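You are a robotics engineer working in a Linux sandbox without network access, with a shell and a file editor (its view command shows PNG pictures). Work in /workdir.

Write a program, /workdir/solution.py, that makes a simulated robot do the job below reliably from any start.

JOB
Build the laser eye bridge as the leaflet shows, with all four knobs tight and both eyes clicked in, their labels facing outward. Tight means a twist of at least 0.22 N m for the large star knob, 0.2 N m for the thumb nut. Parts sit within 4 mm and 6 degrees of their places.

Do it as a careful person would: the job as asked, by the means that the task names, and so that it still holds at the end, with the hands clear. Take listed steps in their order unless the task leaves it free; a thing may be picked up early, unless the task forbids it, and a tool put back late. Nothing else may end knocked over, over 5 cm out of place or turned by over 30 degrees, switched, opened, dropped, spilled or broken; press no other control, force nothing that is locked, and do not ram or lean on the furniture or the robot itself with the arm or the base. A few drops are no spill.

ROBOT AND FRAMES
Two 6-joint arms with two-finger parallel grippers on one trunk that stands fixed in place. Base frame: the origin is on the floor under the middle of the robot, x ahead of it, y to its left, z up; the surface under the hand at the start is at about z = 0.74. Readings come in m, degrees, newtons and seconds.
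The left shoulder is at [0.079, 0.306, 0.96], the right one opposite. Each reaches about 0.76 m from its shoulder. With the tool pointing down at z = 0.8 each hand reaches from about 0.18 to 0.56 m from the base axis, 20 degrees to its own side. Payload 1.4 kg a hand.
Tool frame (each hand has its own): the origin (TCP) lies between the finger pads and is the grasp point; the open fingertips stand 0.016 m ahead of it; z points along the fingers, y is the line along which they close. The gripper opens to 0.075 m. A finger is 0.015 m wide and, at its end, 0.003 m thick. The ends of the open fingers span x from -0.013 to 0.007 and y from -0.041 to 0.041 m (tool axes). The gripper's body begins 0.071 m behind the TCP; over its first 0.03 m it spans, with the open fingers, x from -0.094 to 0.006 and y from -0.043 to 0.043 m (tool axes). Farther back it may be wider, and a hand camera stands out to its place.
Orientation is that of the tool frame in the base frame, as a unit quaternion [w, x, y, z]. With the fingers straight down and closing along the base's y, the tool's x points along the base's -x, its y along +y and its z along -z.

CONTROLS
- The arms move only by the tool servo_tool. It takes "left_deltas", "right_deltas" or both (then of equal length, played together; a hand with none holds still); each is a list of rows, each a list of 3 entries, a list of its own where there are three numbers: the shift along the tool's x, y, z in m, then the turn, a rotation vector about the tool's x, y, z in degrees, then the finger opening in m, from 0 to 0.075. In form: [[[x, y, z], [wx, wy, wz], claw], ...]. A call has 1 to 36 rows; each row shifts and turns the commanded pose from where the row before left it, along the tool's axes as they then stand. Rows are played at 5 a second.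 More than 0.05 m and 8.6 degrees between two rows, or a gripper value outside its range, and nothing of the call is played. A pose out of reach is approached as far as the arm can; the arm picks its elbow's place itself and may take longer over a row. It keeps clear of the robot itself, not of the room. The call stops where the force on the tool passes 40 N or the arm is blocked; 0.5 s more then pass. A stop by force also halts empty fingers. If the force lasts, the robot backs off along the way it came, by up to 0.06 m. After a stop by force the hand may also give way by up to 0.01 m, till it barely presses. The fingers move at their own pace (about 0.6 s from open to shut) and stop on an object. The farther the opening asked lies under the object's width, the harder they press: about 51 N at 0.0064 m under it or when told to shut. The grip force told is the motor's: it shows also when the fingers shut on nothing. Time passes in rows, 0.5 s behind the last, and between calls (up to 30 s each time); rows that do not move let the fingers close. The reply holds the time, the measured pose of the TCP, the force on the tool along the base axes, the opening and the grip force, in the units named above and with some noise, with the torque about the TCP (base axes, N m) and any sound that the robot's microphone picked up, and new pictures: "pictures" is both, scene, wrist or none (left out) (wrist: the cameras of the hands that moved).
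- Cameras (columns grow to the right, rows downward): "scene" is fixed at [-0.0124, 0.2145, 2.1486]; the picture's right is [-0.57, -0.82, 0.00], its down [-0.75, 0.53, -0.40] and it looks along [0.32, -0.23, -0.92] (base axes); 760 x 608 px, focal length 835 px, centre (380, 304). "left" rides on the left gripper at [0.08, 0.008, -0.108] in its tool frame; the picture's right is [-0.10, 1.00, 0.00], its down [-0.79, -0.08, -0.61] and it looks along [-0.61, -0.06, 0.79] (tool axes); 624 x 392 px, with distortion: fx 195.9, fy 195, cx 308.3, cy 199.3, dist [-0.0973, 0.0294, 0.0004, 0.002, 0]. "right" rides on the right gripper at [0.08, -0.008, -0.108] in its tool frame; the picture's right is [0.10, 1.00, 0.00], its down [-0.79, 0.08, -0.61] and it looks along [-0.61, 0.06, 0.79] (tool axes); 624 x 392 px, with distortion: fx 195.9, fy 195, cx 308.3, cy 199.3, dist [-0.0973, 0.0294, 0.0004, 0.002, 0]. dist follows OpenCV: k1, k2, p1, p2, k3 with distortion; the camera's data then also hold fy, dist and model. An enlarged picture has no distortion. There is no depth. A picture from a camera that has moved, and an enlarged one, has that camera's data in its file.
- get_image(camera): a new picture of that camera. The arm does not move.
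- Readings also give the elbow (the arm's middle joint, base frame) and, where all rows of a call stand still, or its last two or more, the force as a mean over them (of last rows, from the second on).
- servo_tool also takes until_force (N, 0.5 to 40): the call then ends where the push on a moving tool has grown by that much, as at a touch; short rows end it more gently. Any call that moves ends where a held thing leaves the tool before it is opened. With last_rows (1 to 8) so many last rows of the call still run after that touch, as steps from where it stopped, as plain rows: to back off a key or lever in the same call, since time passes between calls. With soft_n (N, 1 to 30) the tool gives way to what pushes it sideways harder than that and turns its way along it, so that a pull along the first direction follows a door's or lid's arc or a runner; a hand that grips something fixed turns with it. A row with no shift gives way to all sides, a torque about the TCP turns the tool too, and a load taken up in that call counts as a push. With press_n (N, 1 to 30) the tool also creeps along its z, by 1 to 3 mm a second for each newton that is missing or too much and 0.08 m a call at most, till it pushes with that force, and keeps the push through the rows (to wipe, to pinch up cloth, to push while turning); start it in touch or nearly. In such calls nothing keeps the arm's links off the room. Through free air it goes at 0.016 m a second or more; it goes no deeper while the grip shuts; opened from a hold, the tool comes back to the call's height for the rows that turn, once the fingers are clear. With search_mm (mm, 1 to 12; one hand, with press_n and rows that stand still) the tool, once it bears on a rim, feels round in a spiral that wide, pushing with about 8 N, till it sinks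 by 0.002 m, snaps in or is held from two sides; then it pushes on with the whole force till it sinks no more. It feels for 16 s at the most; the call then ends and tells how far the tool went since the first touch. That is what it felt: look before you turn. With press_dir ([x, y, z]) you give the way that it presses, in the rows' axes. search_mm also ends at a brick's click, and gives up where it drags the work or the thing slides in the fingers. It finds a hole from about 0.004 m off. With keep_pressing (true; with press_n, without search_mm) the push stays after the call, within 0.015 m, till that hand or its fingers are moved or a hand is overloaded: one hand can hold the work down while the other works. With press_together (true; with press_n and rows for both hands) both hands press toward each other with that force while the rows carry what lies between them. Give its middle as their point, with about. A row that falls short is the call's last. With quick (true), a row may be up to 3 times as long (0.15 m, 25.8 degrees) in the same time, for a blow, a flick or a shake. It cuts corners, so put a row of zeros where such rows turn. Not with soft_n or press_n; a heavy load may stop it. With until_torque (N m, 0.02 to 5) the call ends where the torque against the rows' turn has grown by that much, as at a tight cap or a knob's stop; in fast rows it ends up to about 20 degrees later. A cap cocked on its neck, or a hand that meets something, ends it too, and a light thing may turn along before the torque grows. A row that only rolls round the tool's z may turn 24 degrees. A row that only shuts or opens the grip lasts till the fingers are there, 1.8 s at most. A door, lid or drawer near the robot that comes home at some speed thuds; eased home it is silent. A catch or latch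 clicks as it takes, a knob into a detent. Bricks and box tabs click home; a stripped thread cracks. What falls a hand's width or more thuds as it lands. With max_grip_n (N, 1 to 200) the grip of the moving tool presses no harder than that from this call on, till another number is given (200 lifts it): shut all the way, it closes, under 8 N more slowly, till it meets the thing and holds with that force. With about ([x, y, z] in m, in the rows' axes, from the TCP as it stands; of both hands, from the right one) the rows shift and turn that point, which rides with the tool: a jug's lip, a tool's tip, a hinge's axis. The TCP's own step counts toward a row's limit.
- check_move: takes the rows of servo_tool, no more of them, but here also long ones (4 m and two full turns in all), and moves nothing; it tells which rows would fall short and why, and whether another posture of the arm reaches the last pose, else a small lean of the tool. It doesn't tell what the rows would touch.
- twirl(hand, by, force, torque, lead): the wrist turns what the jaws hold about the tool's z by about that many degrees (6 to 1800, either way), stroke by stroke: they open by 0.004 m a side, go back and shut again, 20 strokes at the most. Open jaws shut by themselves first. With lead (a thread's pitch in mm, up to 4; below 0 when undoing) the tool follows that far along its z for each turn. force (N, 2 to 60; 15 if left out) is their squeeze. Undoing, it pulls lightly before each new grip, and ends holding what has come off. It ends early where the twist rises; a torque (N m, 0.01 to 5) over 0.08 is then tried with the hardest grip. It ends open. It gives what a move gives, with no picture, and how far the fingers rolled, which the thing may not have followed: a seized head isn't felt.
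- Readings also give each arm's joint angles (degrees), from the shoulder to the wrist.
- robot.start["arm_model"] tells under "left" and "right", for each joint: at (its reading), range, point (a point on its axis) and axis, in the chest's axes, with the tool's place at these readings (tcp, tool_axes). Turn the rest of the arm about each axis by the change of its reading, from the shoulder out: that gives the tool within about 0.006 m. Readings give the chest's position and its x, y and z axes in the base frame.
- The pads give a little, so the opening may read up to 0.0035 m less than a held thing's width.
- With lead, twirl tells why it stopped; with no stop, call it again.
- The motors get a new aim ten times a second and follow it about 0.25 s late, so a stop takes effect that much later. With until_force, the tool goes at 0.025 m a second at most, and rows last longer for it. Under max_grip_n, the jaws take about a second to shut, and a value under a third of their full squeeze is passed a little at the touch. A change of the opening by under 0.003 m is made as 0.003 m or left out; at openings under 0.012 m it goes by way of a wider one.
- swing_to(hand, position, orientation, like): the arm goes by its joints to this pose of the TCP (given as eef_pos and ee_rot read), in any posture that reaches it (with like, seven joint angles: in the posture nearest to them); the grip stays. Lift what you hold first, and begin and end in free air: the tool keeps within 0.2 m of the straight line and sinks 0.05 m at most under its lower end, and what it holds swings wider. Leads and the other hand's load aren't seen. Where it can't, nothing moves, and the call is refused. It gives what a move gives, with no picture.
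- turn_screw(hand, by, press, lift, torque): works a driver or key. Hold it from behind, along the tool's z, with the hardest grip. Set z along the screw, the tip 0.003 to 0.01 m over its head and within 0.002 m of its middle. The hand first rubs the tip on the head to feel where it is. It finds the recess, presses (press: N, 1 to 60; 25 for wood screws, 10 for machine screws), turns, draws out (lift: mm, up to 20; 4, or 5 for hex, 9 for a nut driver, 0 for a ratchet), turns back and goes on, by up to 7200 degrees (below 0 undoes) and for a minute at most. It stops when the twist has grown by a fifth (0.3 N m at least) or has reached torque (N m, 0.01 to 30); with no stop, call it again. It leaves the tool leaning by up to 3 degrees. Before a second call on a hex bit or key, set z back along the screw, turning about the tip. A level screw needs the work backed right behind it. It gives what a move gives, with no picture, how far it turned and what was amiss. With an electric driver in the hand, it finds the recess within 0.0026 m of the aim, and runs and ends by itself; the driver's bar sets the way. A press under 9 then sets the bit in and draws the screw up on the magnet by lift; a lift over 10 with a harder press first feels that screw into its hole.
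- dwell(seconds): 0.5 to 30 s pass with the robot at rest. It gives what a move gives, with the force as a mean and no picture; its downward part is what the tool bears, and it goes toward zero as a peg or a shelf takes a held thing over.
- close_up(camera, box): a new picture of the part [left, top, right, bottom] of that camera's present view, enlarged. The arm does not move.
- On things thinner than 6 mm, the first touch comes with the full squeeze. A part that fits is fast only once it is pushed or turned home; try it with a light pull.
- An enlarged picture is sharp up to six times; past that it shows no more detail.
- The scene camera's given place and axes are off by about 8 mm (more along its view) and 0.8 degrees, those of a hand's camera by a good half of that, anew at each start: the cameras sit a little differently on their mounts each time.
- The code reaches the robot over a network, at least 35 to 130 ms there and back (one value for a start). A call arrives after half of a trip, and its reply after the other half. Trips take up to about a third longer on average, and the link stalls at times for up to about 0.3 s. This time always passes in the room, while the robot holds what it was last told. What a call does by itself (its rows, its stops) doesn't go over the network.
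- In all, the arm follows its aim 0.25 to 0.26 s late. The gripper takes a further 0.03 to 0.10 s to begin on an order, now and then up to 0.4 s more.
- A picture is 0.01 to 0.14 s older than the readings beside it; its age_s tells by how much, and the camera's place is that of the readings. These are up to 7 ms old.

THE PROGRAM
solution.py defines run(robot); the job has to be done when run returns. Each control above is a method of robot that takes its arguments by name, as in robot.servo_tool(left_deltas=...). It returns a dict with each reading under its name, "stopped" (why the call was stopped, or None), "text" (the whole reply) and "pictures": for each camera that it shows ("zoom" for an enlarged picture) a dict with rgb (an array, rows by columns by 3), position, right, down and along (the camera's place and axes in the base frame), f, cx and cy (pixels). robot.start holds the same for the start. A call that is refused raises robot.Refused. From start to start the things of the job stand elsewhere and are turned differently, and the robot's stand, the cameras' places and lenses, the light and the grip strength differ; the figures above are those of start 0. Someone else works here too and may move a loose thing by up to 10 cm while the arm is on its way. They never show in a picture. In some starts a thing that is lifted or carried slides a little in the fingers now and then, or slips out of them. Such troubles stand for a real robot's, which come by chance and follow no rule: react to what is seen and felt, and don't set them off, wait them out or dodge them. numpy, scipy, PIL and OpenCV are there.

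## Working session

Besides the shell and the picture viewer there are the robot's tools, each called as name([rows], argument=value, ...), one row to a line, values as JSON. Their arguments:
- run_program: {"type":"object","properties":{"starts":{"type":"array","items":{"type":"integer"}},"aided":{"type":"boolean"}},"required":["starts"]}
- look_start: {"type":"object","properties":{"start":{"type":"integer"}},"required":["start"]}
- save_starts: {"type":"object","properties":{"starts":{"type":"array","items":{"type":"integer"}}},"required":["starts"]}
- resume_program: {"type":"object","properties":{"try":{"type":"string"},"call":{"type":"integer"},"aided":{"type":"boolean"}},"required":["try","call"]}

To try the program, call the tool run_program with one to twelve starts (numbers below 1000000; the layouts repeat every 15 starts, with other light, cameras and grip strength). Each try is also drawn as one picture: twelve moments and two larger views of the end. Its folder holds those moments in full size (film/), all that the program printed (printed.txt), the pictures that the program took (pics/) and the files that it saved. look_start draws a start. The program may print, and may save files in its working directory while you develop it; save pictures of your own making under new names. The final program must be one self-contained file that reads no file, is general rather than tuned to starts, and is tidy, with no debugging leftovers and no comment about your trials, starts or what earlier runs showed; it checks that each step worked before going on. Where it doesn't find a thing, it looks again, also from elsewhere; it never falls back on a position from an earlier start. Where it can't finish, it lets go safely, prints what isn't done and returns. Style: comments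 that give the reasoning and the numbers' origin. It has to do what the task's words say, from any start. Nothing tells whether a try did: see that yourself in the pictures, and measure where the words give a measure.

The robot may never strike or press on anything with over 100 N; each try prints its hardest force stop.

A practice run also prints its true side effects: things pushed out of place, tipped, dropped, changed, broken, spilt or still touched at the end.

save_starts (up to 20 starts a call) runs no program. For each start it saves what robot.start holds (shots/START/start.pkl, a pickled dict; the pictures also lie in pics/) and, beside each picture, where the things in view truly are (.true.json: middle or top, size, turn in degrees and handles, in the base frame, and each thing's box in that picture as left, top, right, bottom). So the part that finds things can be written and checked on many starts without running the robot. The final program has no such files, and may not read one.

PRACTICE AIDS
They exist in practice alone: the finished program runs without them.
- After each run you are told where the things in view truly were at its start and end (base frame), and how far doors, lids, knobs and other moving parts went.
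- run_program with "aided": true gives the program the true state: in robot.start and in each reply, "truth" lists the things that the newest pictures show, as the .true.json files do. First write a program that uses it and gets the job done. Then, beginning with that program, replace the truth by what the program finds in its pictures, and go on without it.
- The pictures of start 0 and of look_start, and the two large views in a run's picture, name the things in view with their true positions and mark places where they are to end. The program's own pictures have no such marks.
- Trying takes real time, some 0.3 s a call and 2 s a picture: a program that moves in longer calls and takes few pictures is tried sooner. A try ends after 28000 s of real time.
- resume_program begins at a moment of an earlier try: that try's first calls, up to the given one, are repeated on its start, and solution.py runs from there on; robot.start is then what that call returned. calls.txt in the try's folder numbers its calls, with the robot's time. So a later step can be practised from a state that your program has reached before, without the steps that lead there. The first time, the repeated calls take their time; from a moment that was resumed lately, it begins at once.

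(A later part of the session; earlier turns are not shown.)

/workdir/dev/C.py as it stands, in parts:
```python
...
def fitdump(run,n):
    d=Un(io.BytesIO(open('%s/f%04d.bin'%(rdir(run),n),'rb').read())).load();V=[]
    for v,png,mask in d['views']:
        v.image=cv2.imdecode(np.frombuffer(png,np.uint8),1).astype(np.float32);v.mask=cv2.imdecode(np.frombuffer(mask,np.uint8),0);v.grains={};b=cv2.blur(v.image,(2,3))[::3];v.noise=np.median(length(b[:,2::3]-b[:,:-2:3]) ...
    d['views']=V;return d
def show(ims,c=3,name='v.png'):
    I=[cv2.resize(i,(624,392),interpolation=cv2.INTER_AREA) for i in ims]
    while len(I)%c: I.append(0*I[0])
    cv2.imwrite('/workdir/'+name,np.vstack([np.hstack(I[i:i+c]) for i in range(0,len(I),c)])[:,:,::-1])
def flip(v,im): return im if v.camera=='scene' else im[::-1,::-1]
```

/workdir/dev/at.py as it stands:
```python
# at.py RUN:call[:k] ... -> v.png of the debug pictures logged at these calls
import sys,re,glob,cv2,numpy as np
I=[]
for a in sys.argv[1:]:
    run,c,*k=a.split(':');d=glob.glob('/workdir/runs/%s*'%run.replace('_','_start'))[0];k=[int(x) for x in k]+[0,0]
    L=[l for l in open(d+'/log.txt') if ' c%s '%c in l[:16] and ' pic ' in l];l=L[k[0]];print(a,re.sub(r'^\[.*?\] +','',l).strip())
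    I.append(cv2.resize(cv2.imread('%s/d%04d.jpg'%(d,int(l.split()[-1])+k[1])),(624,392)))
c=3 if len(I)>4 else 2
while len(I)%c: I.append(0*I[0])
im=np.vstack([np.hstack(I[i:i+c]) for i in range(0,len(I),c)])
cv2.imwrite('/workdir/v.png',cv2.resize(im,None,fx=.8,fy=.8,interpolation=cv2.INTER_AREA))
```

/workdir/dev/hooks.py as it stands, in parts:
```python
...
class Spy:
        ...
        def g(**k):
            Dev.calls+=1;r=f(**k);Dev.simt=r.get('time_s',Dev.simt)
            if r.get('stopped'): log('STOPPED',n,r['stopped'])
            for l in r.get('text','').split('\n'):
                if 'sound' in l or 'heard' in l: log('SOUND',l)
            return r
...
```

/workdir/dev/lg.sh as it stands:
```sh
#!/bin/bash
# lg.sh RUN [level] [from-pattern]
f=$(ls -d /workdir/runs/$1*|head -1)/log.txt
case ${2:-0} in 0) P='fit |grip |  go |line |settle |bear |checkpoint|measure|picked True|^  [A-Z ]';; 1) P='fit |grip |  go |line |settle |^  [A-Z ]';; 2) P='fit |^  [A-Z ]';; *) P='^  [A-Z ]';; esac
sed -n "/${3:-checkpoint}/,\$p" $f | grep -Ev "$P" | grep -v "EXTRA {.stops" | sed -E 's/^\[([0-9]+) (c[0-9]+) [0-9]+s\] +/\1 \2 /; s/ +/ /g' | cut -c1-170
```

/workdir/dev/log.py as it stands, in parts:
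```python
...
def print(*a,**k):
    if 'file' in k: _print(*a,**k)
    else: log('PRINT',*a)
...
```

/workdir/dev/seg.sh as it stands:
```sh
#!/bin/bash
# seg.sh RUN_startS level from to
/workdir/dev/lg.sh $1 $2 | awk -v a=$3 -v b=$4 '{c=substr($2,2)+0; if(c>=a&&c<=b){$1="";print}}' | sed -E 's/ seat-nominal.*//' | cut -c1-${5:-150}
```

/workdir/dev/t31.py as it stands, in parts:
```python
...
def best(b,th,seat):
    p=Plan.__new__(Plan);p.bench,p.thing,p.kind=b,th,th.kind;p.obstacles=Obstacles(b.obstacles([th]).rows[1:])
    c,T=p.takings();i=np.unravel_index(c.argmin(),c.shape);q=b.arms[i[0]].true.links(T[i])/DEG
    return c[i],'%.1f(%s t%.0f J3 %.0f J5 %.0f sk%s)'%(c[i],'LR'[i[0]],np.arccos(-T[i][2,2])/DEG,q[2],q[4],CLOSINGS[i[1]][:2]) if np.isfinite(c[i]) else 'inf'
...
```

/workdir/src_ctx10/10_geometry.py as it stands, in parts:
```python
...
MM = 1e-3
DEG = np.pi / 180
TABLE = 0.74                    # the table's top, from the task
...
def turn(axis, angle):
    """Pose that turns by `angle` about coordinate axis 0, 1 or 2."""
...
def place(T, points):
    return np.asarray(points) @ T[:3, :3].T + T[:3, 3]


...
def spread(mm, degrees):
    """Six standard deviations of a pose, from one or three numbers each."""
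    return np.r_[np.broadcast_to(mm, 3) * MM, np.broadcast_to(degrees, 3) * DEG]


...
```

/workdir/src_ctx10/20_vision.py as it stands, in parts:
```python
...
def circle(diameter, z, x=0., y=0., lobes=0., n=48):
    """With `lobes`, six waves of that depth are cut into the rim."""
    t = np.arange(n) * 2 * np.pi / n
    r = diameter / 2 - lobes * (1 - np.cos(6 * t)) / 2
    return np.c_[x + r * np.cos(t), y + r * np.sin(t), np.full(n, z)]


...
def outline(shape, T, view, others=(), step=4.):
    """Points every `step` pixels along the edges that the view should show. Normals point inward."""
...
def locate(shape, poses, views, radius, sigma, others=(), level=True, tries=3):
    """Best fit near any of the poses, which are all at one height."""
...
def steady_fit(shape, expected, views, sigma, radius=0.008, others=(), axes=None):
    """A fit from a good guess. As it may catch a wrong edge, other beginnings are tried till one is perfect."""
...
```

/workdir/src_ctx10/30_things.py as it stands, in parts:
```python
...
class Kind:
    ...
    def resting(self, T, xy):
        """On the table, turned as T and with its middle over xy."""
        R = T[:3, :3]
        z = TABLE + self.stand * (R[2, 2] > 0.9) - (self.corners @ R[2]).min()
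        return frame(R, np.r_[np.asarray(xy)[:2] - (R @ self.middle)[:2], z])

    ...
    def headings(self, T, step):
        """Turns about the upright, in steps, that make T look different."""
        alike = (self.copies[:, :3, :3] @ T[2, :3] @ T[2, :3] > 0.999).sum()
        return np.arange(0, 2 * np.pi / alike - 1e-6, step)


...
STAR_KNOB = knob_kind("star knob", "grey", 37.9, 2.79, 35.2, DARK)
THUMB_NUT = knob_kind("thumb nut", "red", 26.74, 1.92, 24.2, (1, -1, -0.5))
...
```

```bash
cd /workdir; for s in 38 41 43 45 46; do echo -n "$s: "; grep -E "gauge laser|SOUND|PRESS|STOPPED.*(passed|blocked)|checkpoint.*eye held" runs/035_start$s/log.txt | sed -E 's/^\[[0-9]+ (c[0-9]+) [0-9]+s\] +/\1 /; s/gauge laser eye (\S+).*/g\1/; s/SOUND heard: //; s/.*STOPPED.*/STOP/; s/.*PRESS/P/; s/===.*/HELD/; s/^c[0-9]+ g/g/' | tr '\n' ' '; echo; done; for s in 32 33 34 35; do echo -n "$s: "; grep -E "gauge laser|SOUND|checkpoint.*eye held" runs/034_start$s/log.txt | sed -E 's/^\[[0-9]+ (c[0-9]+) [0-9]+s\] +/\1 /; s/gauge laser eye (\S+).*/g\1/; s/SOUND heard: //; s/===.*/HELD/; s/^c[0-9]+ g/g/' | tr '\n' ' '; echo; done
```

```text
38: c1336 HELD c1359 HELD c1411 HELD g2.6 P g2.6 g2.4 P g2.6 STOP g3.0 P g2.7 g2.8 P g2.6 STOP g3.0 P g2.6 c1555 snap g1.4 c1578 HELD c1600 HELD g2.6 P g2.5 c1641 snap g1.2 
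41: c1253 HELD c1275 HELD c1298 HELD g2.5 P g3.1 STOP c1337 snap g1.7 c1372 HELD c1394 HELD c1420 HELD g2.4 P g5.4 c1467 snap g1.9 
43: c1163 HELD c1187 HELD c1210 HELD g2.6 P g5.6 c1252 snap g5.8 c1273 HELD c1296 HELD c1317 HELD g2.6 P g5.4 c1356 snap g1.3 
45: c1218 HELD c1221 HELD c1245 HELD g2.3 P g5.4 STOP g5.5 P g5.5 g5.3 P g5.4 g5.4 P g5.5 g5.6 P g5.5 STOP g5.6 P g5.4 STOP g5.7 P g5.4 c1426 snap g5.9 c1446 HELD c1468 HELD c1490 HELD g2.3 P g2.4 c1528 snap g1.6 
46: c1149 HELD c1171 HELD c1192 HELD c1214 HELD g2.5 P g3.2 c1257 snap g1.6 c1284 HELD c1306 HELD g2.6 P g3.2 c1345 snap g1.8 
32: 
33: 
34: 
35: c1341 HELD c1364 HELD c1387 HELD c1408 snap c1418 pop 
```

```bash
cd /workdir; cat dev/C.py | cut -c1-200; cat dev/t32.py | cut -c1-200; cat dev/ed.py; ls runs/035_start38/ck* | tail -3; for s in 38 41 43 45 46; do grep "checkpoint.*laser eye$" runs/035_start$s/log.txt | tail -1; done
```

```text
exec(open('/workdir/dev/S.py').read())
_ps=ps
import os;os.chdir('/workdir')
exec(open('/workdir/dev/hooks.py').read())
class F2(Fake): Refused=Exception
def rdir(run): return glob.glob('/workdir/runs/%s*'%run)[0]
def load(run,ck): return restore(F2(0),base64.b64encode(open('%s/ck%04d.bin'%(rdir(run),ck),'rb').read()))
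def fitdump(run,n):
    d=Un(io.BytesIO(open('%s/f%04d.bin'%(rdir(run),n),'rb').read())).load();V=[]
    for v,png,mask in d['views']:
        v.image=cv2.imdecode(np.frombuffer(png,np.uint8),1).astype(np.float32);v.mask=cv2.imdecode(np.frombuffer(mask,np.uint8),0);v.grains={};b=cv2.blur(v.image,(2,3))[::3];v.noise=np.median(length(b
    d['views']=V;return d
def show(ims,c=3,name='v.png'):
    I=[cv2.resize(i,(624,392),interpolation=cv2.INTER_AREA) for i in ims]
    while len(I)%c: I.append(0*I[0])
    cv2.imwrite('/workdir/'+name,np.vstack([np.hstack(I[i:i+c]) for i in range(0,len(I),c)])[:,:,::-1])
def flip(v,im): return im if v.camera=='scene' else im[::-1,::-1]
exec(open('/workdir/dev/world.py').read())
def follow(s,path,opening=None,free=True,rest=1,push=0.,**o):
    s.q=s.aim=s.sent=np.reshape(path,(-1,6))[-1].copy()
def grip(s,o,**k): s.opening=s.width=o
Arm.follow,Arm.grip=follow,grip
Joining.gauge=lambda s,a,seat:0.
for st in (0,8):
    b=world(st);base=b.all_of(BASE)[0].T;h=Fastening(b);S=leaflet_steps()
    for k in (POST,HANGER,BAR):
        th=b.all_of(k)[0];c=Plan(b,th,[s for s in S if s.kind is k][0]).pick();a=c.arm;a.q=a.aim=a.true.links(shift(z=.05)@c.tool);a.held=th;a.width=c.opening-.018
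        a.in_hand=about(PINCH,turn(1,25*DEG))@inverse(c.tool)@th.T;t=time.time();r=Plan(b,th,[s for s in S if s.kind is k][0]).put(a,True)
        h.set_aside(a);print(k.name,r[0],r[1] is not None and r[1][2,:3].round(2),'aside',(th.middle/MM).round(),th.T[2,:3].round(2),'%.0fs'%(time.time()-t))
    b.things=[t for t in b.things if not t.loose]
    for s in S:
        s.thing=Thing(s.kind,base@s.local);s.thing.loose=False;s.home=s.thing.T;b.things.append(s.thing)
        if s.kind is EYE:
            P=[];old=Arm.bear_down;Arm.bear_down=lambda a,T,f,w:P.append((a.name,a.links/DEG,np.arccos(-T[0][2,2])/DEG,b.obstacles([s.thing]).gap(*a.balls(a.links,0))/MM,a.lead_for(a.links,25*w,PINCH)
            try: h.press_home(s)
            except Mishap as e: print(e,*P[0])
            Arm.bear_down=old
def sub(f,a,b,n=1):
    f='/workdir/'+(f if '/' in f else __import__('glob').glob('/workdir/src/%s*'%f)[0][9:])
    s=open(f).read(); assert s.count(a)>=1,(f,a); assert n==0 or s.count(a)==1,('many',f,a); open(f,'w').write(s.replace(a,b))
def between(f,a,b,new):
    f='/workdir/'+(f if '/' in f else __import__('glob').glob('/workdir/src/%s*'%f)[0][9:])
    s=open(f).read(); i=s.index(a); j=s.index(b,i+1) if b else len(s); open(f,'w').write(s[:i]+new+s[j:])
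runs/035_start38/ck1600.bin
runs/035_start38/ck1627.bin
runs/035_start38/ck1646.bin
[2792 c1627 3896s] === checkpoint 1627 laser eye
[2670 c1449 3935s] === checkpoint 1449 laser eye
[2587 c1340 3767s] === checkpoint 1340 laser eye
[2789 c1511 3821s] === checkpoint 1511 laser eye
[2561 c1327 3698s] === checkpoint 1327 laser eye
```

```bash
cd /workdir; for d in runs/034* runs/035*; do awk -v d=${d##*start} '/checkpoint/{k=$0; sub(/.*checkpoint [0-9]+ /,"",k)} /left the tool/&&/STOPPED/{r=$0; sub(/.*stopped in /,"",r); sub(/:.*/,"",r); print d, $2, k, r, p} /has slid/{print d,$2,k,"slid"} / (line|go|grip|picked) /{p=$4}' $d/log.txt; done | tr '\n' ';' | cut -c1-2500; echo; dev/seg.sh 035_start42 3 232 242 140; dev/seg.sh 035_start39 2 526 541 120
```

```text
30 c1184 end slid;30 c1188 end slid;30 c1192 end slid;31 c175 post held slid;34 c201 post held slid;36 c1369 end slid;38 c817 hanger held slid;38 c852 hanger held row 6 (right hand) picked;38 c1387 laser eye row 6 (left hand) grip;40 c171 post slid;40 c186 post held slid;40 c190 post held slid;41 c173 post held slid;42 c210 post held slid;43 c195 post held slid;43 c202 post held slid;43 c206 post held slid;45 c198 post held slid;45 c1220 laser eye held slid;46 c159 post held slid;49 c175 post held slid;49 c209 post held slid;49 c251 post held slid;49 c280 post held slid;49 c319 post held slid;

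 c232 grip 30.8 -> 30.7 0.1 moved [0.90 -1.08 0.33 | -0.23 -0.29 -0.00]
 c234 fit seat q 0.85 n 668 [-0.18 -0.33 0.26 | -0.01 -0.00 0.12] pic 90
 c234 fit post q 0.79 n 212 [-0.16 -0.10 -0.12 | -0.12 -0.03 1.26] pic 92
 c234 fit post q 0.84 n 208 [-0.41 -0.06 -6.23 | -0.15 -0.23 -0.48] pic 94
 c234 fit post q 0.43 n 138 [-0.35 -0.14 -1.01 | -0.29 -0.17 -0.11] pic 96
 c234 fit post q 0.36 n 124 [-0.22 -0.18 -1.30 | -0.35 -0.10 1.79] pic 98
 c234 fit post q 0.27 n 104 [-0.21 -0.15 -1.57 | -0.36 -0.17 1.59] pic 100
 c234 gauge post 0.2 [-0.59 -0.39 0.50 | -0.16 -0.23 -0.34]
 c235 line err [0.30 1.10 -0.01 | 0.04 -0.19 0.08] F [0.0, 0.4, -2.1] sag [ 0.03 -0.2 0.25 -0.23 -0.22 0.01]
 c235 === checkpoint 235 post
 c236 scan scene
 c236 PICK post [629.59 355.47 814.78] left cost 1.1 tilt 35 open 37 pinch [-0. -0. 88.]
 c238 grip 37.0 -> 36.8 0.0 moved [0.14 0.29 -0.03 | 0.03 -0.06 -0.07]
 c238 go left [ 8. 42. 63. 35. 4. 3.] err [-0.16 -0.14 -0.04 -0.18 -0.52 -0.12] 7s
 c239 fit post q 0.26 n 52 [6.54 4.37 1.67 | -1.44 0.33 -0.05] pic 102
 c239 SIGHT post False [0.00 0.00 0.00 | 0.00 0.00 0.00] pic 0
 c239 picked False moved [0.00 0.00 0.00 | 0.00 0.00 0.00] in hand pinch
 c239 === checkpoint 239 post
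 c240 scan scene
 c241 go left [52. 5. 97. 69. 1. 7.] err [-0.03 -0.63 0.79 -0.69 -0.5 0.08] 5s
 c242 scan scene
 c526 bear 0.0 err [8.22 -10.05 -1.13 | 0.19 0.50 118.36] F [1.6, -0.3, 0.0] tw -0.08 w 36.0 stopped in row 2 (right han
 c527 grip 0.0 -> 35.4 55.7 moved [0.01 -0.01 -0.07 | -0.00 0.00 -0.00]
 c528 bear 0.0 err [-0.25 -0.37 0.35 | 0.22 -0.25 0.66] F [4.6, -0.8, -0.4] tw 0.32 w 35.4
 c529 bear 0.0 err [-1.44 -0.50 0.17 | 0.24 -0.48 1.01] F [5.2, -1.7, 0.2] tw 0.44 w 35.4
 c530 bear 0.0 err [-1.34 -0.56 0.13 | 0.38 -0.39 1.09] F [5.0, -1.8, 0.4] tw 0.45 w 35.4
 c531 bear 0.0 err [-1.39 -0.77 0.12 | 0.32 -0.32 0.99] F [4.8, -1.7, -0.5] tw 0.4 w 35.4
 c532 bear 0.0 err [-1.34 -1.23 0.09 | 0.16 -0.23 1.18] F [3.5, -2.7, 0.6] tw 0.38 w 35.4
 c533 bear 0.0 err [-1.36 -1.22 0.01 | 0.34 -0.35 1.03] F [4.7, -1.6, -0.1] tw 0.32 w 35.4
 c534 bear 0.0 err [-1.29 -0.66 0.16 | 0.13 -0.23 0.84] F [3.5, -2.2, -0.2] tw 0.27 w 35.0
 c535 bear 0.0 err [-1.12 -0.62 0.07 | 0.22 -0.33 0.92] F [3.2, -0.8, 0.7] tw 0.28 w 34.7
 c536 bear 0.0 err [-1.16 -0.54 -0.04 | 0.32 -0.32 1.01] F [3.3, -1.0, 0.0] tw 0.23 w 34.7
 c537 bear 0.0 err [-1.60 -0.73 -0.20 | 0.31 -0.60 1.57] F [3.3, -2.1, -0.6] tw 0.49 w 34.3
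 c538 bear 0.0 err [-1.02 -1.28 -0.13 | 0.12 -0.09 0.96] F [3.2, -1.9, 0.0] tw 0.3 w 34.0
 c539 bear 0.0 err [-1.62 -1.30 -0.23 | 0.04 -0.35 1.58] F [3.4, -2.5, -0.4] tw 0.53 w 33.7
 c541 grip 47.2 -> 46.9 0.0 moved [0.43 -0.38 -0.15 | -0.12 -0.02 -0.18]
```

```bash
cd /workdir; for d in runs/035*; do awk -v d=${d##*start} '/SCREW/{printf "\n%s %s:", d, $5; on=1; t=0} on&&/ bear /&&!t{for(i=1;i<=NF;i++)if($i=="tw"){a=b;b=c;c=$(i+1)}} on&&/grip 0.0 /{t=1;printf " (%s %s %s) w%s", a,b,c,$7} on&&t&&/ bear /{for(i=1;i<=NF;i++)if($i=="tw")printf " %s", $(i+1)} on&&t&&/grip [1-9]/{t=0} /checkpoint/{on=0}' $d/log.txt; done | sed 's/0\././g' | cut -c1-150; python dev/at.py 035_42:239 035_44:146 035_39:560 2>&1 | tail -3;  grep -E "SIGHT star knob False" -B1 runs/035_start39/log.txt runs/035_start49/log.txt | grep fit | cut -c1-140 | head -8
```

```text
38 star: (.02 .03 -.08) w33.8 .18 .21 .28 .28 .24 .27 .31 .39 .41 .39 .5 .48 .53
38 star: (.09 .09 .03) w34.6 .17 .2 .25 .28 .31 .33 .4 .41 .47 .55
38 thumb: (.03 .07 .5) w24.8 .28 .39 .35 .46 .49 (.07 .5 .49) w24.8 .34 .45 .43 .42 .41 (.5 .49 -.01) w24.8 .29 .29 .36 .58
38 thumb: (.06 .06 .02) w23.8 .2 .23 .28 .37 .43 .42 .48 .52
39 star: (.07 .09 -.06) w35.0 .2 .25 .23 .32 .32 .32 .37 .37 .4 .41 .39 .43 .4 .48 .5 .48 .44 .45 .45 .48 .47 .45 .42 .42 (.09 -.06 -.08) w35.4 .32 .4
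41 star: (.06 .04 -.03) w34.9 .15 .22 .21 .28 .25 .33 .38 .42 .46 .46 .47 .55
41 star: (.07 .08 .05) w35.5 .18 .19 .2 .24 .27 .36 .32 .4 .38 .3 .12 .1 .3 .21 .32 .47 .44 .49 .41 .51
41 thumb: (.04 .01 .03) w24.1 .18 .27 .27 .55
41 thumb: (.05 .07 .04) w23.6 .13 .14 .22 .27 .29 .38 .38 .4 .49 .5 .48 .6
43 star: (.07 .11 -.06) w34.8 .16 .24 .21 .25 .28 .3 .32 .4 .41 .52
43 star: (.03 .06 .03) w33.6 .14 .19 .25 .3 .42 .29 .34 .42 .42 .48 .55
43 thumb: (.07 .04 .05) w23.6 .17 .17 .21 .22 .34 .34 .37 .37 .47 .57
43 thumb: (.02 .04 .01) w23.6 .16 .21 .23 .27 .27 .35 .39 .38 .47 .47 .57
44 star: (.06 .13 -.05) w35.7 .29 .25 .3 .33 .36 .36 .37 .44 .46 .44 .5 .51
44 star: (.09 .09 .0) w34.3 .18 .22 .21 .27 .23 .32 .36 .38 .43 .51
44 thumb: (.06 .05 .03) w25.3 .14 .23 .21 .27 .28 .33 .4 .38 .46 .5 .53
45 star: (.04 .0 -.04) w35.6 .16 .2 .23 .3 .32 .32 .36 .4 .48 .45 .52
45 star: (.08 .06 .02) w33.7 .13 .16 .2 .22 .17 .19 .19 .25 .26 .35 .34 .39 .43 .5 .54
45 thumb: (.1 .05 .05) w23.8 .17 .19 .21 .29 .34 .38 .42 .42 .46 .54
45 thumb: (.01 .03 -.03) w23.8 .14 .18 .18 .23 .26 .27 .35 .36 .44 .46 .48 .46 .55
46 star: (.1 .08 -.08) w35.9 .22 .19 .22 .23 .33 .34 .39 .44 .44 .54
46 star: (.02 .11 .03) w34.2 .14 .15 .17 .17 .18 .26 .3 .29 .3 .37 .41 .42 .49 .47 .52
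46 thumb: (-.01 .07 .04) w23.5 .15 .18 .22 .26 .31 .36 .39 .32 .44 .47 .54
46 thumb: (.05 .07 .05) w23.9 .19 .18 .19 .26 .29 .34 .35 .4 .48 .48 .53
49 star: (.03 .01 -.05) w35.9 .12 .14 .2 .26 .27 .26 .32 .36 .43 .47 .52
    L=[l for l in open(d+'/log.txt') if ' c%s '%c in l[:16] and ' pic ' in l];l=L[k[0]];print(a,re.sub(r'^\[.*?\] +','',l).strip())
                                                                                ~^^^^^^
IndexError: list index out of range
runs/035_start39/log.txt-[278 c128 736s]     fit star knob q 0.04 n 9 [-6.78 0.66 -1.53 | -0.02 -0.19 -0.56] pic 35
runs/035_start39/log.txt-[1091 c628 1843s]     fit star knob q 0.12 n 16 [-3.17 -4.30 0.56 | 0.00 0.03 2.62] pic 270
runs/035_start39/log.txt-[1113 c637 1863s]     fit star knob q 0.15 n 20 [-2.38 -4.49 -0.06 | 0.07 -0.03 0.32] pic 271
runs/035_start39/log.txt-[1135 c646 1885s]     fit star knob q 0.11 n 16 [-2.10 -4.31 -0.08 | 0.01 0.01 0.09] pic 272
runs/035_start39/log.txt-[1158 c656 1907s]     fit star knob q 0.17 n 35 [1.61 1.23 -2.04 | 0.19 -0.12 2.78] pic 273
runs/035_start39/log.txt-[1178 c666 1928s]     fit star knob q 0.12 n 27 [0.74 1.74 -1.29 | 0.03 0.10 0.36] pic 274
runs/035_start39/log.txt-[1198 c676 1950s]     fit star knob q 0.13 n 29 [1.63 2.30 -1.10 | 0.01 -0.09 3.19] pic 275
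runs/035_start39/log.txt-[1222 c687 1974s]     fit star knob q 0.20 n 26 [-4.84 -4.72 0.65 | -0.06 0.13 5.25] pic 276
```

```bash
cd /workdir; python dev/at.py 035_42:239 035_44:146 035_39:637 035_39:687 2>&1 | tail -4; grep -E "scan.*\+star" runs/035_start39/log.txt runs/035_start49/log.txt | cut -c10-140 | head -12; dev/seg.sh 035_start44 1 130 160 120
```

```text
035_42:239 fit post q 0.26 n 52 [6.54 4.37 1.67 | -1.44 0.33 -0.05] pic 102
035_44:146 fit reflector strip q 1.00 n 144 [0.03 0.06 -0.01 | 0.02 0.05 -0.04] pic 64
035_39:637 fit star knob q 0.15 n 20 [-2.38 -4.49 -0.06 | 0.07 -0.03 0.32] pic 271
035_39:687 fit star knob q 0.20 n 26 [-4.84 -4.72 0.65 | -0.06 0.13 5.25] pic 276
start39/log.txt:[147 c77 646s]   scan scene +leaflet [851.  90. 849.] up[-0. -0.  1.] +rack [628. 395. 755.] up[-0. -0.  1.] +post 
start39/log.txt:[278 c134 764s]   scan scene +star knob [638. 116. 757.] up[-0. -0.  1.]
start39/log.txt:[1079 c625 1836s]   scan scene +star knob [300. 139. 756.] up[-0.8 -0.5  0.4]
start39/log.txt:[1102 c635 1858s]   scan scene +star knob [300. 139. 756.] up[-0.8 -0.5  0.4]
start39/log.txt:[1124 c644 1879s]   scan scene +star knob [300. 139. 756.] up[-0.8 -0.5  0.4]
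start39/log.txt:[1146 c653 1901s]   scan scene +star knob [298. 135. 757.] up[0. 0. 1.]
start39/log.txt:[1168 c664 1922s]   scan scene +star knob [298. 135. 757.] up[0. 0. 1.]
start39/log.txt:[1188 c674 1944s]   scan scene +star knob [298. 135. 757.] up[0. 0. 1.]
start39/log.txt:[1209 c684 1967s]   scan scene +star knob [300. 139. 756.] up[-0.8 -0.5  0.4]
start39/log.txt:[1235 c694 1994s]   scan scene +star knob [298. 135. 757.] up[0. 0. 1.]
start39/log.txt:[1262 c705 2024s]   scan scene +star knob [300. 139. 756.] up[-0.8 -0.5  0.4]
start39/log.txt:[1292 c715 2054s]   scan scene +star knob [300. 139. 756.] up[-0.8 -0.5  0.4]
 c130 votes reflector strip [0. 0.] pic 46
 c130 measure: part-home [-0.21 0.74 3.19 | 1.47 0.94 -0.09] depth 4.8
 c134 votes reflector strip [0. 0.] pic 53
 c134 measure: part-home [1.42 0.66 10.15 | 1.24 0.16 -0.17] depth 4.8
 c138 votes reflector strip [0. 0.] pic 60
 c138 measure: part-home [-0.01 0.35 3.20 | 1.41 0.74 0.15] depth 4.8
 c139 bear 2.5 err [-0.17 -5.71 -0.45 | -0.16 0.13 -0.13] F [4.0, -1.9, 0.8] tw 0.04 w 23.0
 c140 bear 2.5 err [-0.21 3.29 -0.57 | 0.94 -0.24 0.19] F [-3.9, 2.5, 2.5] tw -0.04 w 23.0
 c141 bear 2.5 err [1.24 -6.62 -0.16 | -0.46 0.03 -0.30] F [3.2, -2.8, 1.7] tw 0.17 w 23.0
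 c142 bear 2.5 err [-1.33 3.54 -0.55 | 0.68 0.17 0.21] F [-4.8, 1.6, 3.1] tw -0.02 w 23.0
 c143 bear 2.5 err [0.21 -1.98 -0.53 | 0.61 0.07 0.03] F [3.3, -1.7, 1.5] tw 0.07 w 23.0
 c143 slide travel [2.9 2.03 1.71 0.55]
 c143 feel [0.16 -1.81 0.14 | 0.61 0.07 0.03]
 c146 votes reflector strip [0. 0.] pic 67
 c146 PRINT Step not done, as the seat of the reflector strip cannot be made out; trying again.
 c148 === checkpoint 148 reflector strip held
 c154 votes reflector strip [0. 0.] pic 75
 c154 measure: part-home [-9.93 0.84 14.55 | 0.28 0.05 0.02] depth 4.8
```

View /workdir/v.png

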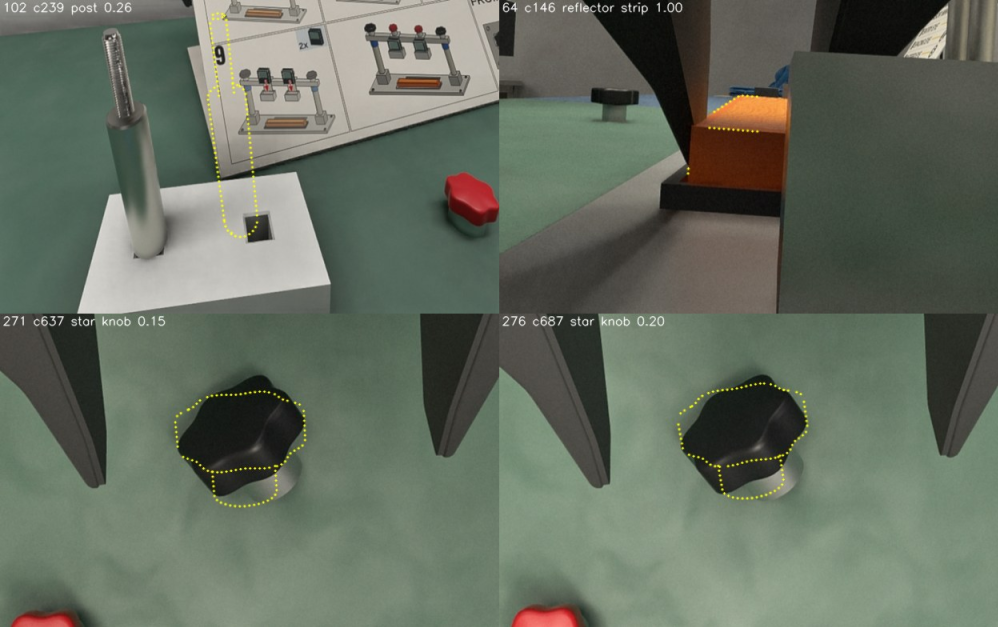

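```bash
cd /workdir; grep -E "^\[[0-9]+ c7[0-9] .*\] (post|rack)" runs/035_start42/log.txt | cut -c1-150; dev/seg.sh 035_start42 0 130 236 150 | grep -v "votes\|bear\|slide\|feel" | head -20; grep "fit star" runs/035_start39/log.txt | sed -n '/c628/,$p' | awk '{print $2,$8,$NF}' | head -12 | tr '\n' ';'; grep "fit star" runs/035_start49/log.txt | sed -n '/c7[0-9][0-9]/,$p' | awk '{print $2,$8,$NF}' | tail -12 | tr '\n' ';'
```

```text
 c139 PUT reflector strip (310.0 -200.0 740.0 | -60.0 0.0 0.0)
 c151 put True [-0.12 0.24 2.65 | -0.24 0.25 -0.06]
 c152 scan scene
 c152 PICK reflector strip [ 309.91 -199.73 750.15] left cost 2.8 tilt 30 open 42 pinch [-0. 0. 16.]
 c193 gauge reflector strip 0.9 [1.66 1.19 0.82 | 0.12 0.14 0.16]
 c195 scan scene
 c196 scan scene
 c196 PICK post [626.19 354.59 814.01] left cost 1.4 tilt 40 open 37 pinch [ 0. 0. 88.]
 c210 PRINT Step not done, as the post has slid in the fingers; trying again.
 c234 gauge post 0.2 [-0.59 -0.39 0.50 | -0.16 -0.23 -0.34]
 c236 scan scene
 c236 PICK post [629.59 355.47 814.78] left cost 1.1 tilt 35 open 37 pinch [-0. -0. 88.]
c628 0.12 270;c637 0.15 271;c646 0.11 272;c656 0.17 273;c666 0.12 274;c676 0.13 275;c687 0.20 276;c697 0.13 277;c708 0.20 278;c717 0.11 279;c1108 0.39 682;c1186 0.38 683;c1266 0.38 684;c1268 0.41 685;c1293 0.62 686;c1295 0.52 687;c1374 0.38 688;c1448 0.09 689;c1525 0.38 690;c1603 0.37 691;c1654 0.06 692;c1741 0.39 693;
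```

```bash
cd /workdir; grep -E "\] (post|rack) " runs/035_start42/log.txt | cut -c1-150; grep -E "scan" runs/035_start42/log.txt | head -4 | cut -c1-330;  dev/seg.sh 035_start42 3 196 210 120 | grep -E "fit|SIGHT|picked"; for s in runs/035*; do grep -E "\] (post|rack) " $s/log.txt | awk '{printf "%s %s %s; ", $4, $5,$6}'; echo; done
```

```text
[223 c101 479s] post [626.19 354.59 814.01] (626.1 354.8 746.1 | 14.9 0.0 0.2)
[223 c101 479s] post [629.59 355.47 814.78] (629.6 355.6 746.8 | 89.6 -0.1 0.0)
[223 c101 479s] rack [629.8  385.62 756.92] (629.8 385.7 740.9 | 89.6 -0.1 0.0)
[2 c4 5s]   scan scene +base [494. 108. 759.] up[ 0. -0.  1.]
[150 c73 413s]   scan scene +cross bar [ 645. -106.  747.] up[ 0. -0.  1.] +reflector strip [ 420. -413.  748.] up[ 0. -0.  1.] +hanger [467. -90. 759.] up[-0. -0.  1.] +laser eye [600. 127. 750.] up[ 0. -1. -0.] +laser eye [373.  45. 750.] up[-0.  1. -0.] +hanger [382. -49. 759.] up[-0.  0.  1.] +star knob [556. 229. 757.] up[ 
[180 c77 435s]   scan left +post [626. 355. 814.] up[-0.  0.  1.]
[187 c80 440s]   scan left +rack [630. 386. 757.] up[0. 0. 1.] +post [630. 355. 815.] up[0. 0. 1.]
 c199 fit post q 0.91 n 87 [1.59 -0.24 1.31 | 0.25 0.06 0.13] pic 54
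 c201 fit post q 0.89 n 69 [-0.59 2.57 0.49 | 0.40 -0.18 0.64] pic 55
 c204 fit post q 0.97 n 64 [2.40 0.56 1.23 | 0.45 -0.08 0.42] pic 56
 c207 fit post q 0.84 n 47 [1.48 0.22 -0.31 | 0.12 -0.83 0.03] pic 57
 c207 picked True moved [3.32 1.93 1.16 | 0.29 -0.14 1.19] in hand pinch [-2.97 1.45 86.04]
 c209 fit post q 0.65 n 84 [-0.47 0.51 0.16 | 0.54 0.61 -0.26] pic 58
 c210 fit post q 0.87 n 176 [-0.78 -0.25 0.00 | -0.16 1.31 -15.33] pic 59
 c210 fit post q 0.00 n 0 [0.00 0.00 -0.00 | 0.00 0.00 0.00] pic 61
 c210 fit post q 0.87 n 176 [-0.78 -0.25 0.00 | -0.16 1.31 -15.33] pic 63
 c210 fit post q 0.87 n 175 [-9.38 3.05 9.70 | 2.65 6.45 -15.40] pic 65
 c210 fit post q 0.45 n 128 [-5.91 0.62 -3.26 | 0.97 3.61 -4.68] pic 67
 c210 fit post q 0.54 n 132 [-5.39 1.75 3.64 | 2.43 3.51 -9.50] pic 69
 c210 fit post q 0.87 n 172 [-8.00 1.81 6.33 | 2.55 6.28 -15.56] pic 71
post [626.35 360.44; post [626.32 420.44; rack [626.3 390.74; 
post [628.08 364.72; post [627.77 424.72; rack [627.93 394.55; 
post [636.73 359.77; post [637.33 419.76; rack [637.03 389.97; 
post [628.8 215.12; post [628.45 275.12; rack [628.69 245.16; 
post [626.19 354.59; post [629.59 355.47; rack [629.8 385.62; 
post [629.7 256.54; post [630.2 316.54; rack [630.01 286.36; 
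post [629.22 164.85; post [628.89 224.85; rack [629.2 195.05; 
post [631.48 164.58; post [631.2 224.58; rack [631.59 194.58; 
post [623.09 248.09; post [623.97 308.08; rack [623.48 278.12; 
post [627.79 255.8; post [627.83 315.8; rack [627.77 285.72; 
```

```bash
cd /workdir; dev/seg.sh 035_start39 1 624 646 130; cat > dev/t35.py <<'E'
exec(open('/workdir/dev/C.py').read())
K=STAR_KNOB;print([r[2,:3].round(2) for r in K.rests],[r[2,:3].round(2) for r in THUMB_NUT.rests])
ims=[]
for run,n in (('035_start39',271),('035_start49',682),('035_start49',686)):
    d=fitdump(run,n);v=d['views'][0];T=d['T'];o=d['k'].get('others',());best=None
    for rest in K.rests:
        t=time.time();poses=[K.resting(turn(2,h)@rest,place(T,K.middle)) for h in K.headings(rest,10*DEG)]
        f=locate(K.shape,poses,[v],.02,spread([5,5,2.5],[1,1,6]),o);g=steady_fit(K.shape,f.T,[v],spread(5,10),others=o)
        print(n,rest[2,:3].round(2),'%.2f'%f.quality,'free %.2f'%g.quality,g.T[2,:3].round(2),'low %.1f'%((place(g.T,K.corners)[:,2].min()-TABLE)/MM),'%.1fs'%(time.time()-t))
        if best is None or g.quality>best.quality: best=g
    im=v.image.clip(0,255).astype(np.uint8).copy()
    for p in outline(K.shape,best.T,v,o,6).pixels: cv2.circle(im,tuple(np.round(p).astype(int).tolist()),1,(255,255,0),-1)
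    ims.append(flip(v,im))
show(ims)
E
python dev/t35.py
```

```text
 c625 scan scene +star knob [300. 139. 756.] up[-0.8 -0.5 0.4]
 c625 PICK star knob [300.22 138.98 755.74] left cost 3.1 tilt 31 open 56 pinch [ 0. -0. 20.]
 c628 SIGHT star knob False [0.00 0.00 0.00 | 0.00 0.00 0.00] pic 0
 c628 picked False moved [0.00 0.00 0.00 | 0.00 0.00 0.00] in hand pinch
 c628 === checkpoint 628 star knob
 c632 scan scene
 c635 scan scene +star knob [300. 139. 756.] up[-0.8 -0.5 0.4]
 c635 PICK star knob [300.24 139.14 755.68] left cost 3.0 tilt 31 open 56 pinch [ 0. -0. 20.]
 c637 SIGHT star knob False [0.00 0.00 0.00 | 0.00 0.00 0.00] pic 0
 c637 picked False moved [0.00 0.00 0.00 | 0.00 0.00 0.00] in hand pinch
 c637 === checkpoint 637 star knob
 c641 scan scene
 c644 scan scene +star knob [300. 139. 756.] up[-0.8 -0.5 0.4]
 c644 PICK star knob [300.2 138.98 755.72] left cost 3.1 tilt 31 open 56 pinch [ 0. -0. 20.]
 c646 SIGHT star knob False [0.00 0.00 0.00 | 0.00 0.00 0.00] pic 0
 c646 picked False moved [0.00 0.00 0.00 | 0.00 0.00 0.00] in hand pinch
 c646 === checkpoint 646 star knob
[array([0., 0., 1.]), array([-0.79, -0.46,  0.41]), array([ 0.87,  0.5 , -0.  ]), array([ 0.,  0., -1.])] [array([0., 0., 1.]), array([-0.86, -0.5 ,  0.14]), array([ 0.,  0., -1.])]
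271 [0. 0. 1.] 0.24 free 0.25 [0.05 0.02 1.  ] low 1.1 0.2s
271 [-0.79 -0.46  0.41] 0.26 free 0.45 [-0.55 -0.67  0.49] low -1.9 0.2s
271 [ 0.87  0.5  -0.  ] 0.25 free 0.31 [ 0.89  0.45 -0.06] low -2.3 0.2s
271 [ 0.  0. -1.] 0.20 free 0.22 [-0.12  0.05 -0.99] low -0.2 0.1s
682 [0. 0. 1.] 0.22 free 0.23 [-0.02 -0.    1.  ] low 0.8 0.2s
682 [-0.79 -0.46  0.41] 0.40 free 0.94 [-0.74 -0.44  0.51] low -0.1 0.2s
682 [ 0.87  0.5  -0.  ] 0.28 free 0.33 [0.84 0.55 0.05] low 1.6 0.2s
682 [ 0.  0. -1.] 0.18 free 0.21 [ 0.04 -0.04 -1.  ] low -0.5 0.1s
686 [0. 0. 1.] 0.14 free 0.16 [-0.01 -0.04  1.  ] low 2.3 0.2s
686 [-0.79 -0.46  0.41] 0.56 free 0.79 [-0.77 -0.4   0.49] low 2.5 0.2s
686 [ 0.87  0.5  -0.  ] 0.22 free 0.24 [ 0.85  0.52 -0.  ] low -0.2 0.2s
686 [ 0.  0. -1.] 0.17 free 0.17 [-0.05 -0.02 -1.  ] low -0.8 0.1s
```

```bash
cd /workdir; cat > dev/t35.py <<'E'
exec(open('/workdir/dev/C.py').read())
K=STAR_KNOB
ims=[]
for run,n in (('035_start39',271),('035_start39',276),('035_start49',686)):
    d=fitdump(run,n);v=d['views'][0];T=d['T'];o=d['k'].get('others',());best=None
    for roll in (0,15,30,45):
        rest=turn(1,60*DEG)@turn(2,roll*DEG)
        t=time.time();poses=[K.resting(turn(2,h)@rest,place(T,K.middle)) for h in K.headings(rest,10*DEG)]
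        f=locate(K.shape,poses,[v],.02,spread([5,5,2.5],[1,1,6]),o);g=steady_fit(K.shape,f.T,[v],spread(5,10),others=o)
        print(n,rest[2,:3].round(2),'%.2f'%f.quality,'free %.2f'%g.quality,g.T[2,:3].round(2),'low %.1f'%((place(g.T,K.corners)[:,2].min()-TABLE)/MM),'%.1fs'%(time.time()-t))
        if best is None or g.quality>best.quality: best=g
    im=v.image.clip(0,255).astype(np.uint8).copy()
    for p in outline(K.shape,best.T,v,o,6).pixels: cv2.circle(im,tuple(np.round(p).astype(int).tolist()),1,(255,255,0),-1)
    ims.append(flip(v,im))
show(ims)
E
python dev/t35.py
```

```text
271 [-0.87  0.    0.5 ] 0.97 free 0.97 [-0.82 -0.    0.57] low -0.1 0.2s
271 [-0.84  0.22  0.5 ] 0.44 free 0.43 [-0.85  0.08  0.52] low 1.8 0.2s
271 [-0.75  0.43  0.5 ] 0.29 free 0.46 [-0.85  0.14  0.5 ] low -2.8 0.2s
271 [-0.61  0.61  0.5 ] 0.35 free 0.97 [-0.41  0.71  0.57] low -0.1 0.1s
276 [-0.87  0.    0.5 ] 0.96 free 0.96 [-0.82 -0.    0.57] low 0.1 0.1s
276 [-0.84  0.22  0.5 ] 0.43 free 0.50 [-0.85  0.14  0.5 ] low -2.2 0.2s
276 [-0.75  0.43  0.5 ] 0.30 free 0.48 [-0.85  0.15  0.5 ] low -2.6 0.2s
276 [-0.61  0.61  0.5 ] 0.35 free 0.96 [-0.42  0.71  0.57] low 0.1 0.1s
686 [-0.87  0.    0.5 ] 0.57 free 0.61 [-0.88 -0.07  0.47] low -0.6 0.2s
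686 [-0.84  0.22  0.5 ] 0.48 free 0.73 [-0.76  0.42  0.49] low 0.1 0.2s
686 [-0.75  0.43  0.5 ] 0.70 free 0.77 [-0.74  0.46  0.49] low 2.6 0.2s
686 [-0.61  0.61  0.5 ] 0.57 free 0.60 [-0.64  0.58  0.5 ] low 2.1 0.2s
```

```bash
cd /workdir; dev/seg.sh 035_start49 2 563 830 100 | grep -v "checkpoint\|grip" | sed -E 's/ err \[.*//' | tr '\n' ';' | cut -c1-4200; echo; echo; dev/seg.sh 035_start40 1 160 300 110 | grep -v "checkpoint\|picked" | tr '\n' ';' | cut -c1-1500
```

```text
 c564 gauge star knob None [-0.76 7.89 8.60 | -0.06 1.10 -68.10]; c565 go right [22. 45. 51. 72. 34. 69.]; c567 gauge star knob None [-0.76 7.89 8.60 | -0.06 1.10 -68.10]; c567 PRINT Step not done, as the star knob does not sit in its place; trying again.; c569 scan scene; c569 PICK star knob [ 500.54 -121.34 920.73] right cost 0.8 tilt 30 open 53 pinch [-0. 0. 21.]; c571 go right [21. 28. 76. 47. -7. -9.]; c572 SIGHT star knob False [0.00 0.00 0.00 | 0.00 0.00 0.00] pic 0; c572 picked False moved [0.00 0.00 0.00 | 0.00 0.00 0.00] in hand pinch; c576 scan scene +star knob [ 211. -222. 756.] up[-0.8 -0.5 0.4]; c576 PICK star knob [270.99 -43.63 758.76] right cost 1.4 tilt 30 open 53 pinch [-0. -0. 21.]; c577 go right [ 42. 23. 122. 28. -30. -75.]; c579 line; c581 line; c581 settle [0.83 0.52 -0.77 | 0.30 -0.16 -0.18] -> [0.83 0.52 -0.77 | 0.30 -0.16 -0.18] True 0; c584 line; c585 picked True moved [0.19 0.57 -1.35 | -0.28 0.12 -0.01] in hand pinch [ 0.1 -0.29 21.26]; c586 go right [ 19. 26. 77. 48. -11. -17.]; c588 line; c590 measure: part-home [-7.12 -3.00 20.11 | 0.01 -0.02 -0.16] depth 9.0; c591 line; c592 settle [0.79 0.13 0.64 | 0.04 -0.16 0.04] -> [-0.44 0.21 -0.21 | 0.32 0.35 -1.08] True 1; c594 measure: part-home [0.48 0.10 12.14 | -0.15 -0.79 1.08] depth 9.0; c596 bear 2.5; c597 bear 2.5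; c598 bear 2.5; c599 bear 2.5; c600 bear 2.5; c600 slide travel [3.48 3.95 3.4 1.5 ]; c600 feel [0.11 -0.63 -0.14 | -0.01 0.15 0.07]; c601 bear 2.5; c602 bear 2.5; c603 bear 2.5; c603 slide travel [3.1 1.03]; c605 measure: part-home [-1.31 -0.31 8.41 | -0.92 0.54 1.21] depth 9.0; c606 bear 2.5; c612 gauge star knob 8.1 [0.60 0.40 7.39 | -0.14 0.34 -68.21]; c613 line; c613 SCREW star knob right tilt 45 stroke 120; c615 go right [ 11. 33. 71. 58. -42. -63.]; c617 gauge star knob 6.5 [-0.01 0.64 6.58 | -0.51 0.15 -68.20]; c618 line; c620 settle [-1.61 -1.10 -2.41 | -0.09 0.64 -0.27] -> [0.08 0.23 -0.52 | 0.77 0.12 -0.13] True 2; c622 bear 2.5; c627 bear 2.5; c632 bear 2.5; c637 bear 0.0; c642 bear 0.0; c647 bear 0.0; c652 bear 0.0; c657 bear 0.0; c662 bear 0.0; c667 bear 0.0; c672 bear 0.0; c677 bear 0.0; c682 bear 0.0; c687 bear 0.0; c692 bear 0.0; c697 bear 0.0; c702 bear 0.0; c707 STOPPED servo_tool stopped in row 10 (right hand): the torque grew by the amount asked; the co; c708 bear 0.0; c710 bear 0.0; c711 bear 0.0; c712 bear 0.0; c713 bear 0.0; c714 bear 0.0; c715 bear 0.0; c716 bear 0.0; c717 bear 0.0; c718 bear 0.0; c719 bear 0.0; c720 bear 0.0; c724 gauge star knob 0.7 [0.63 0.29 -0.64 | 0.38 0.33 101.14]; c725 line; c726 scan scene; c726 PICK star knob [ 211.28 -221.8 755.53] right cost 8.7 tilt 36 open 56 pinch [ 0. 0. 20.]; c728 go right [ -7. 29. 135. 42. -25. 40.]; c729 SIGHT star knob False [0.00 0.00 0.00 | 0.00 0.00 0.00] pic 0; c729 picked False moved [0.00 0.00 0.00 | 0.00 0.00 0.00] in hand pinch; c733 scan scene; c734 go right [-52. 5. 97. 69. -1. -7.]; c738 scan scene; c740 go right [ 33. 25. 123. 48. -5. -13.]; c743 scan right; c744 go right [-11. 26. 125. 64. -5. 84.]; c746 scan right; c747 go right [ 25. -1. 101. 66. -0. 1.]; c749 scan right; c750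 go right [55. 8. 91. 71. -1. 0.]; c751 scan right; c752 go right [-52. 5. 97. 69. -1. -7.]; c753 go left [-54. 5. 93. 70. 1. -2.]; c755 scan left; c756 go left [52. 5. 97. 69. 1. 7.]; c757 go right [-14. -2. 101. 66. -0. 1.]; c759 scan right +star knob [ 464. -661. 756.] up[-0.8 -0.5 0.4]; c759 PICK star knob [ 463.77 -660.81 755.68] right cost 10.7 tilt 34 open 56 pinch [-0. 0. 20.]; c761 go right [-45. 51. 76. 24. -21. -32.]; c762 SIGHT star knob False [0.00 0.00 0.00 | 0.00 0.00 0.00] pic 0; c762 picked False moved [0.00 0.00 0.00 | 0.00 0.00 0.00] in hand pinch; c767 scan scene; c768 go right [-52. 5. 97. 69. -1. -7.]; c772 scan scene; c774 go right [-50. 50. 76. 36. 0. 77.]; c776 scan right; c777 go right [-36. 67. 36. 56. 1. -56.]; c779 scan right; c780 go right [-39. 7. 92. 71. 0. 1.]; c782 scan right; c783 go right [-14. -2. 101. 66. -0. 1.]; c785 scan right; c786 go right [ 0. 20. 77. 57. -0. 1.]; c788 scan right; c789 go right [ 25. -1. 101. 66. -0. 1.]; c791 scan right; c792 go right [-52. 5. 97. 69. -1. -7.]; c793 go left [-39. 18. 80. 56. 1. -2.]; c795 


 c171 PRINT Step not done, as the post has slid through the fingers; trying again.; c173 scan scene; c173 PICK post [636.89 420.12 813.37] left cost 1.4 tilt 40 open 37 pinch [-0. -0. 88.]; c186 PRINT Step not done, as the post has slid in the fingers; trying again.; c190 PRINT Step not done, as the post has slid in the fingers; trying again.; c198 PRINT Step not done, as the post cannot be made out in the hand; trying again.; c207 measure: part-home [-10.11 -1.18 32.84 | 0.68 2.84 0.43] depth 25.9; c216 PRINT Step not done, as the post cannot be made out in the hand; trying again.; c218 ASIDE post; c230 scan scene; c233 scan scene +post [-12. 22. 826.] up[ 0. 0. -1.];
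```

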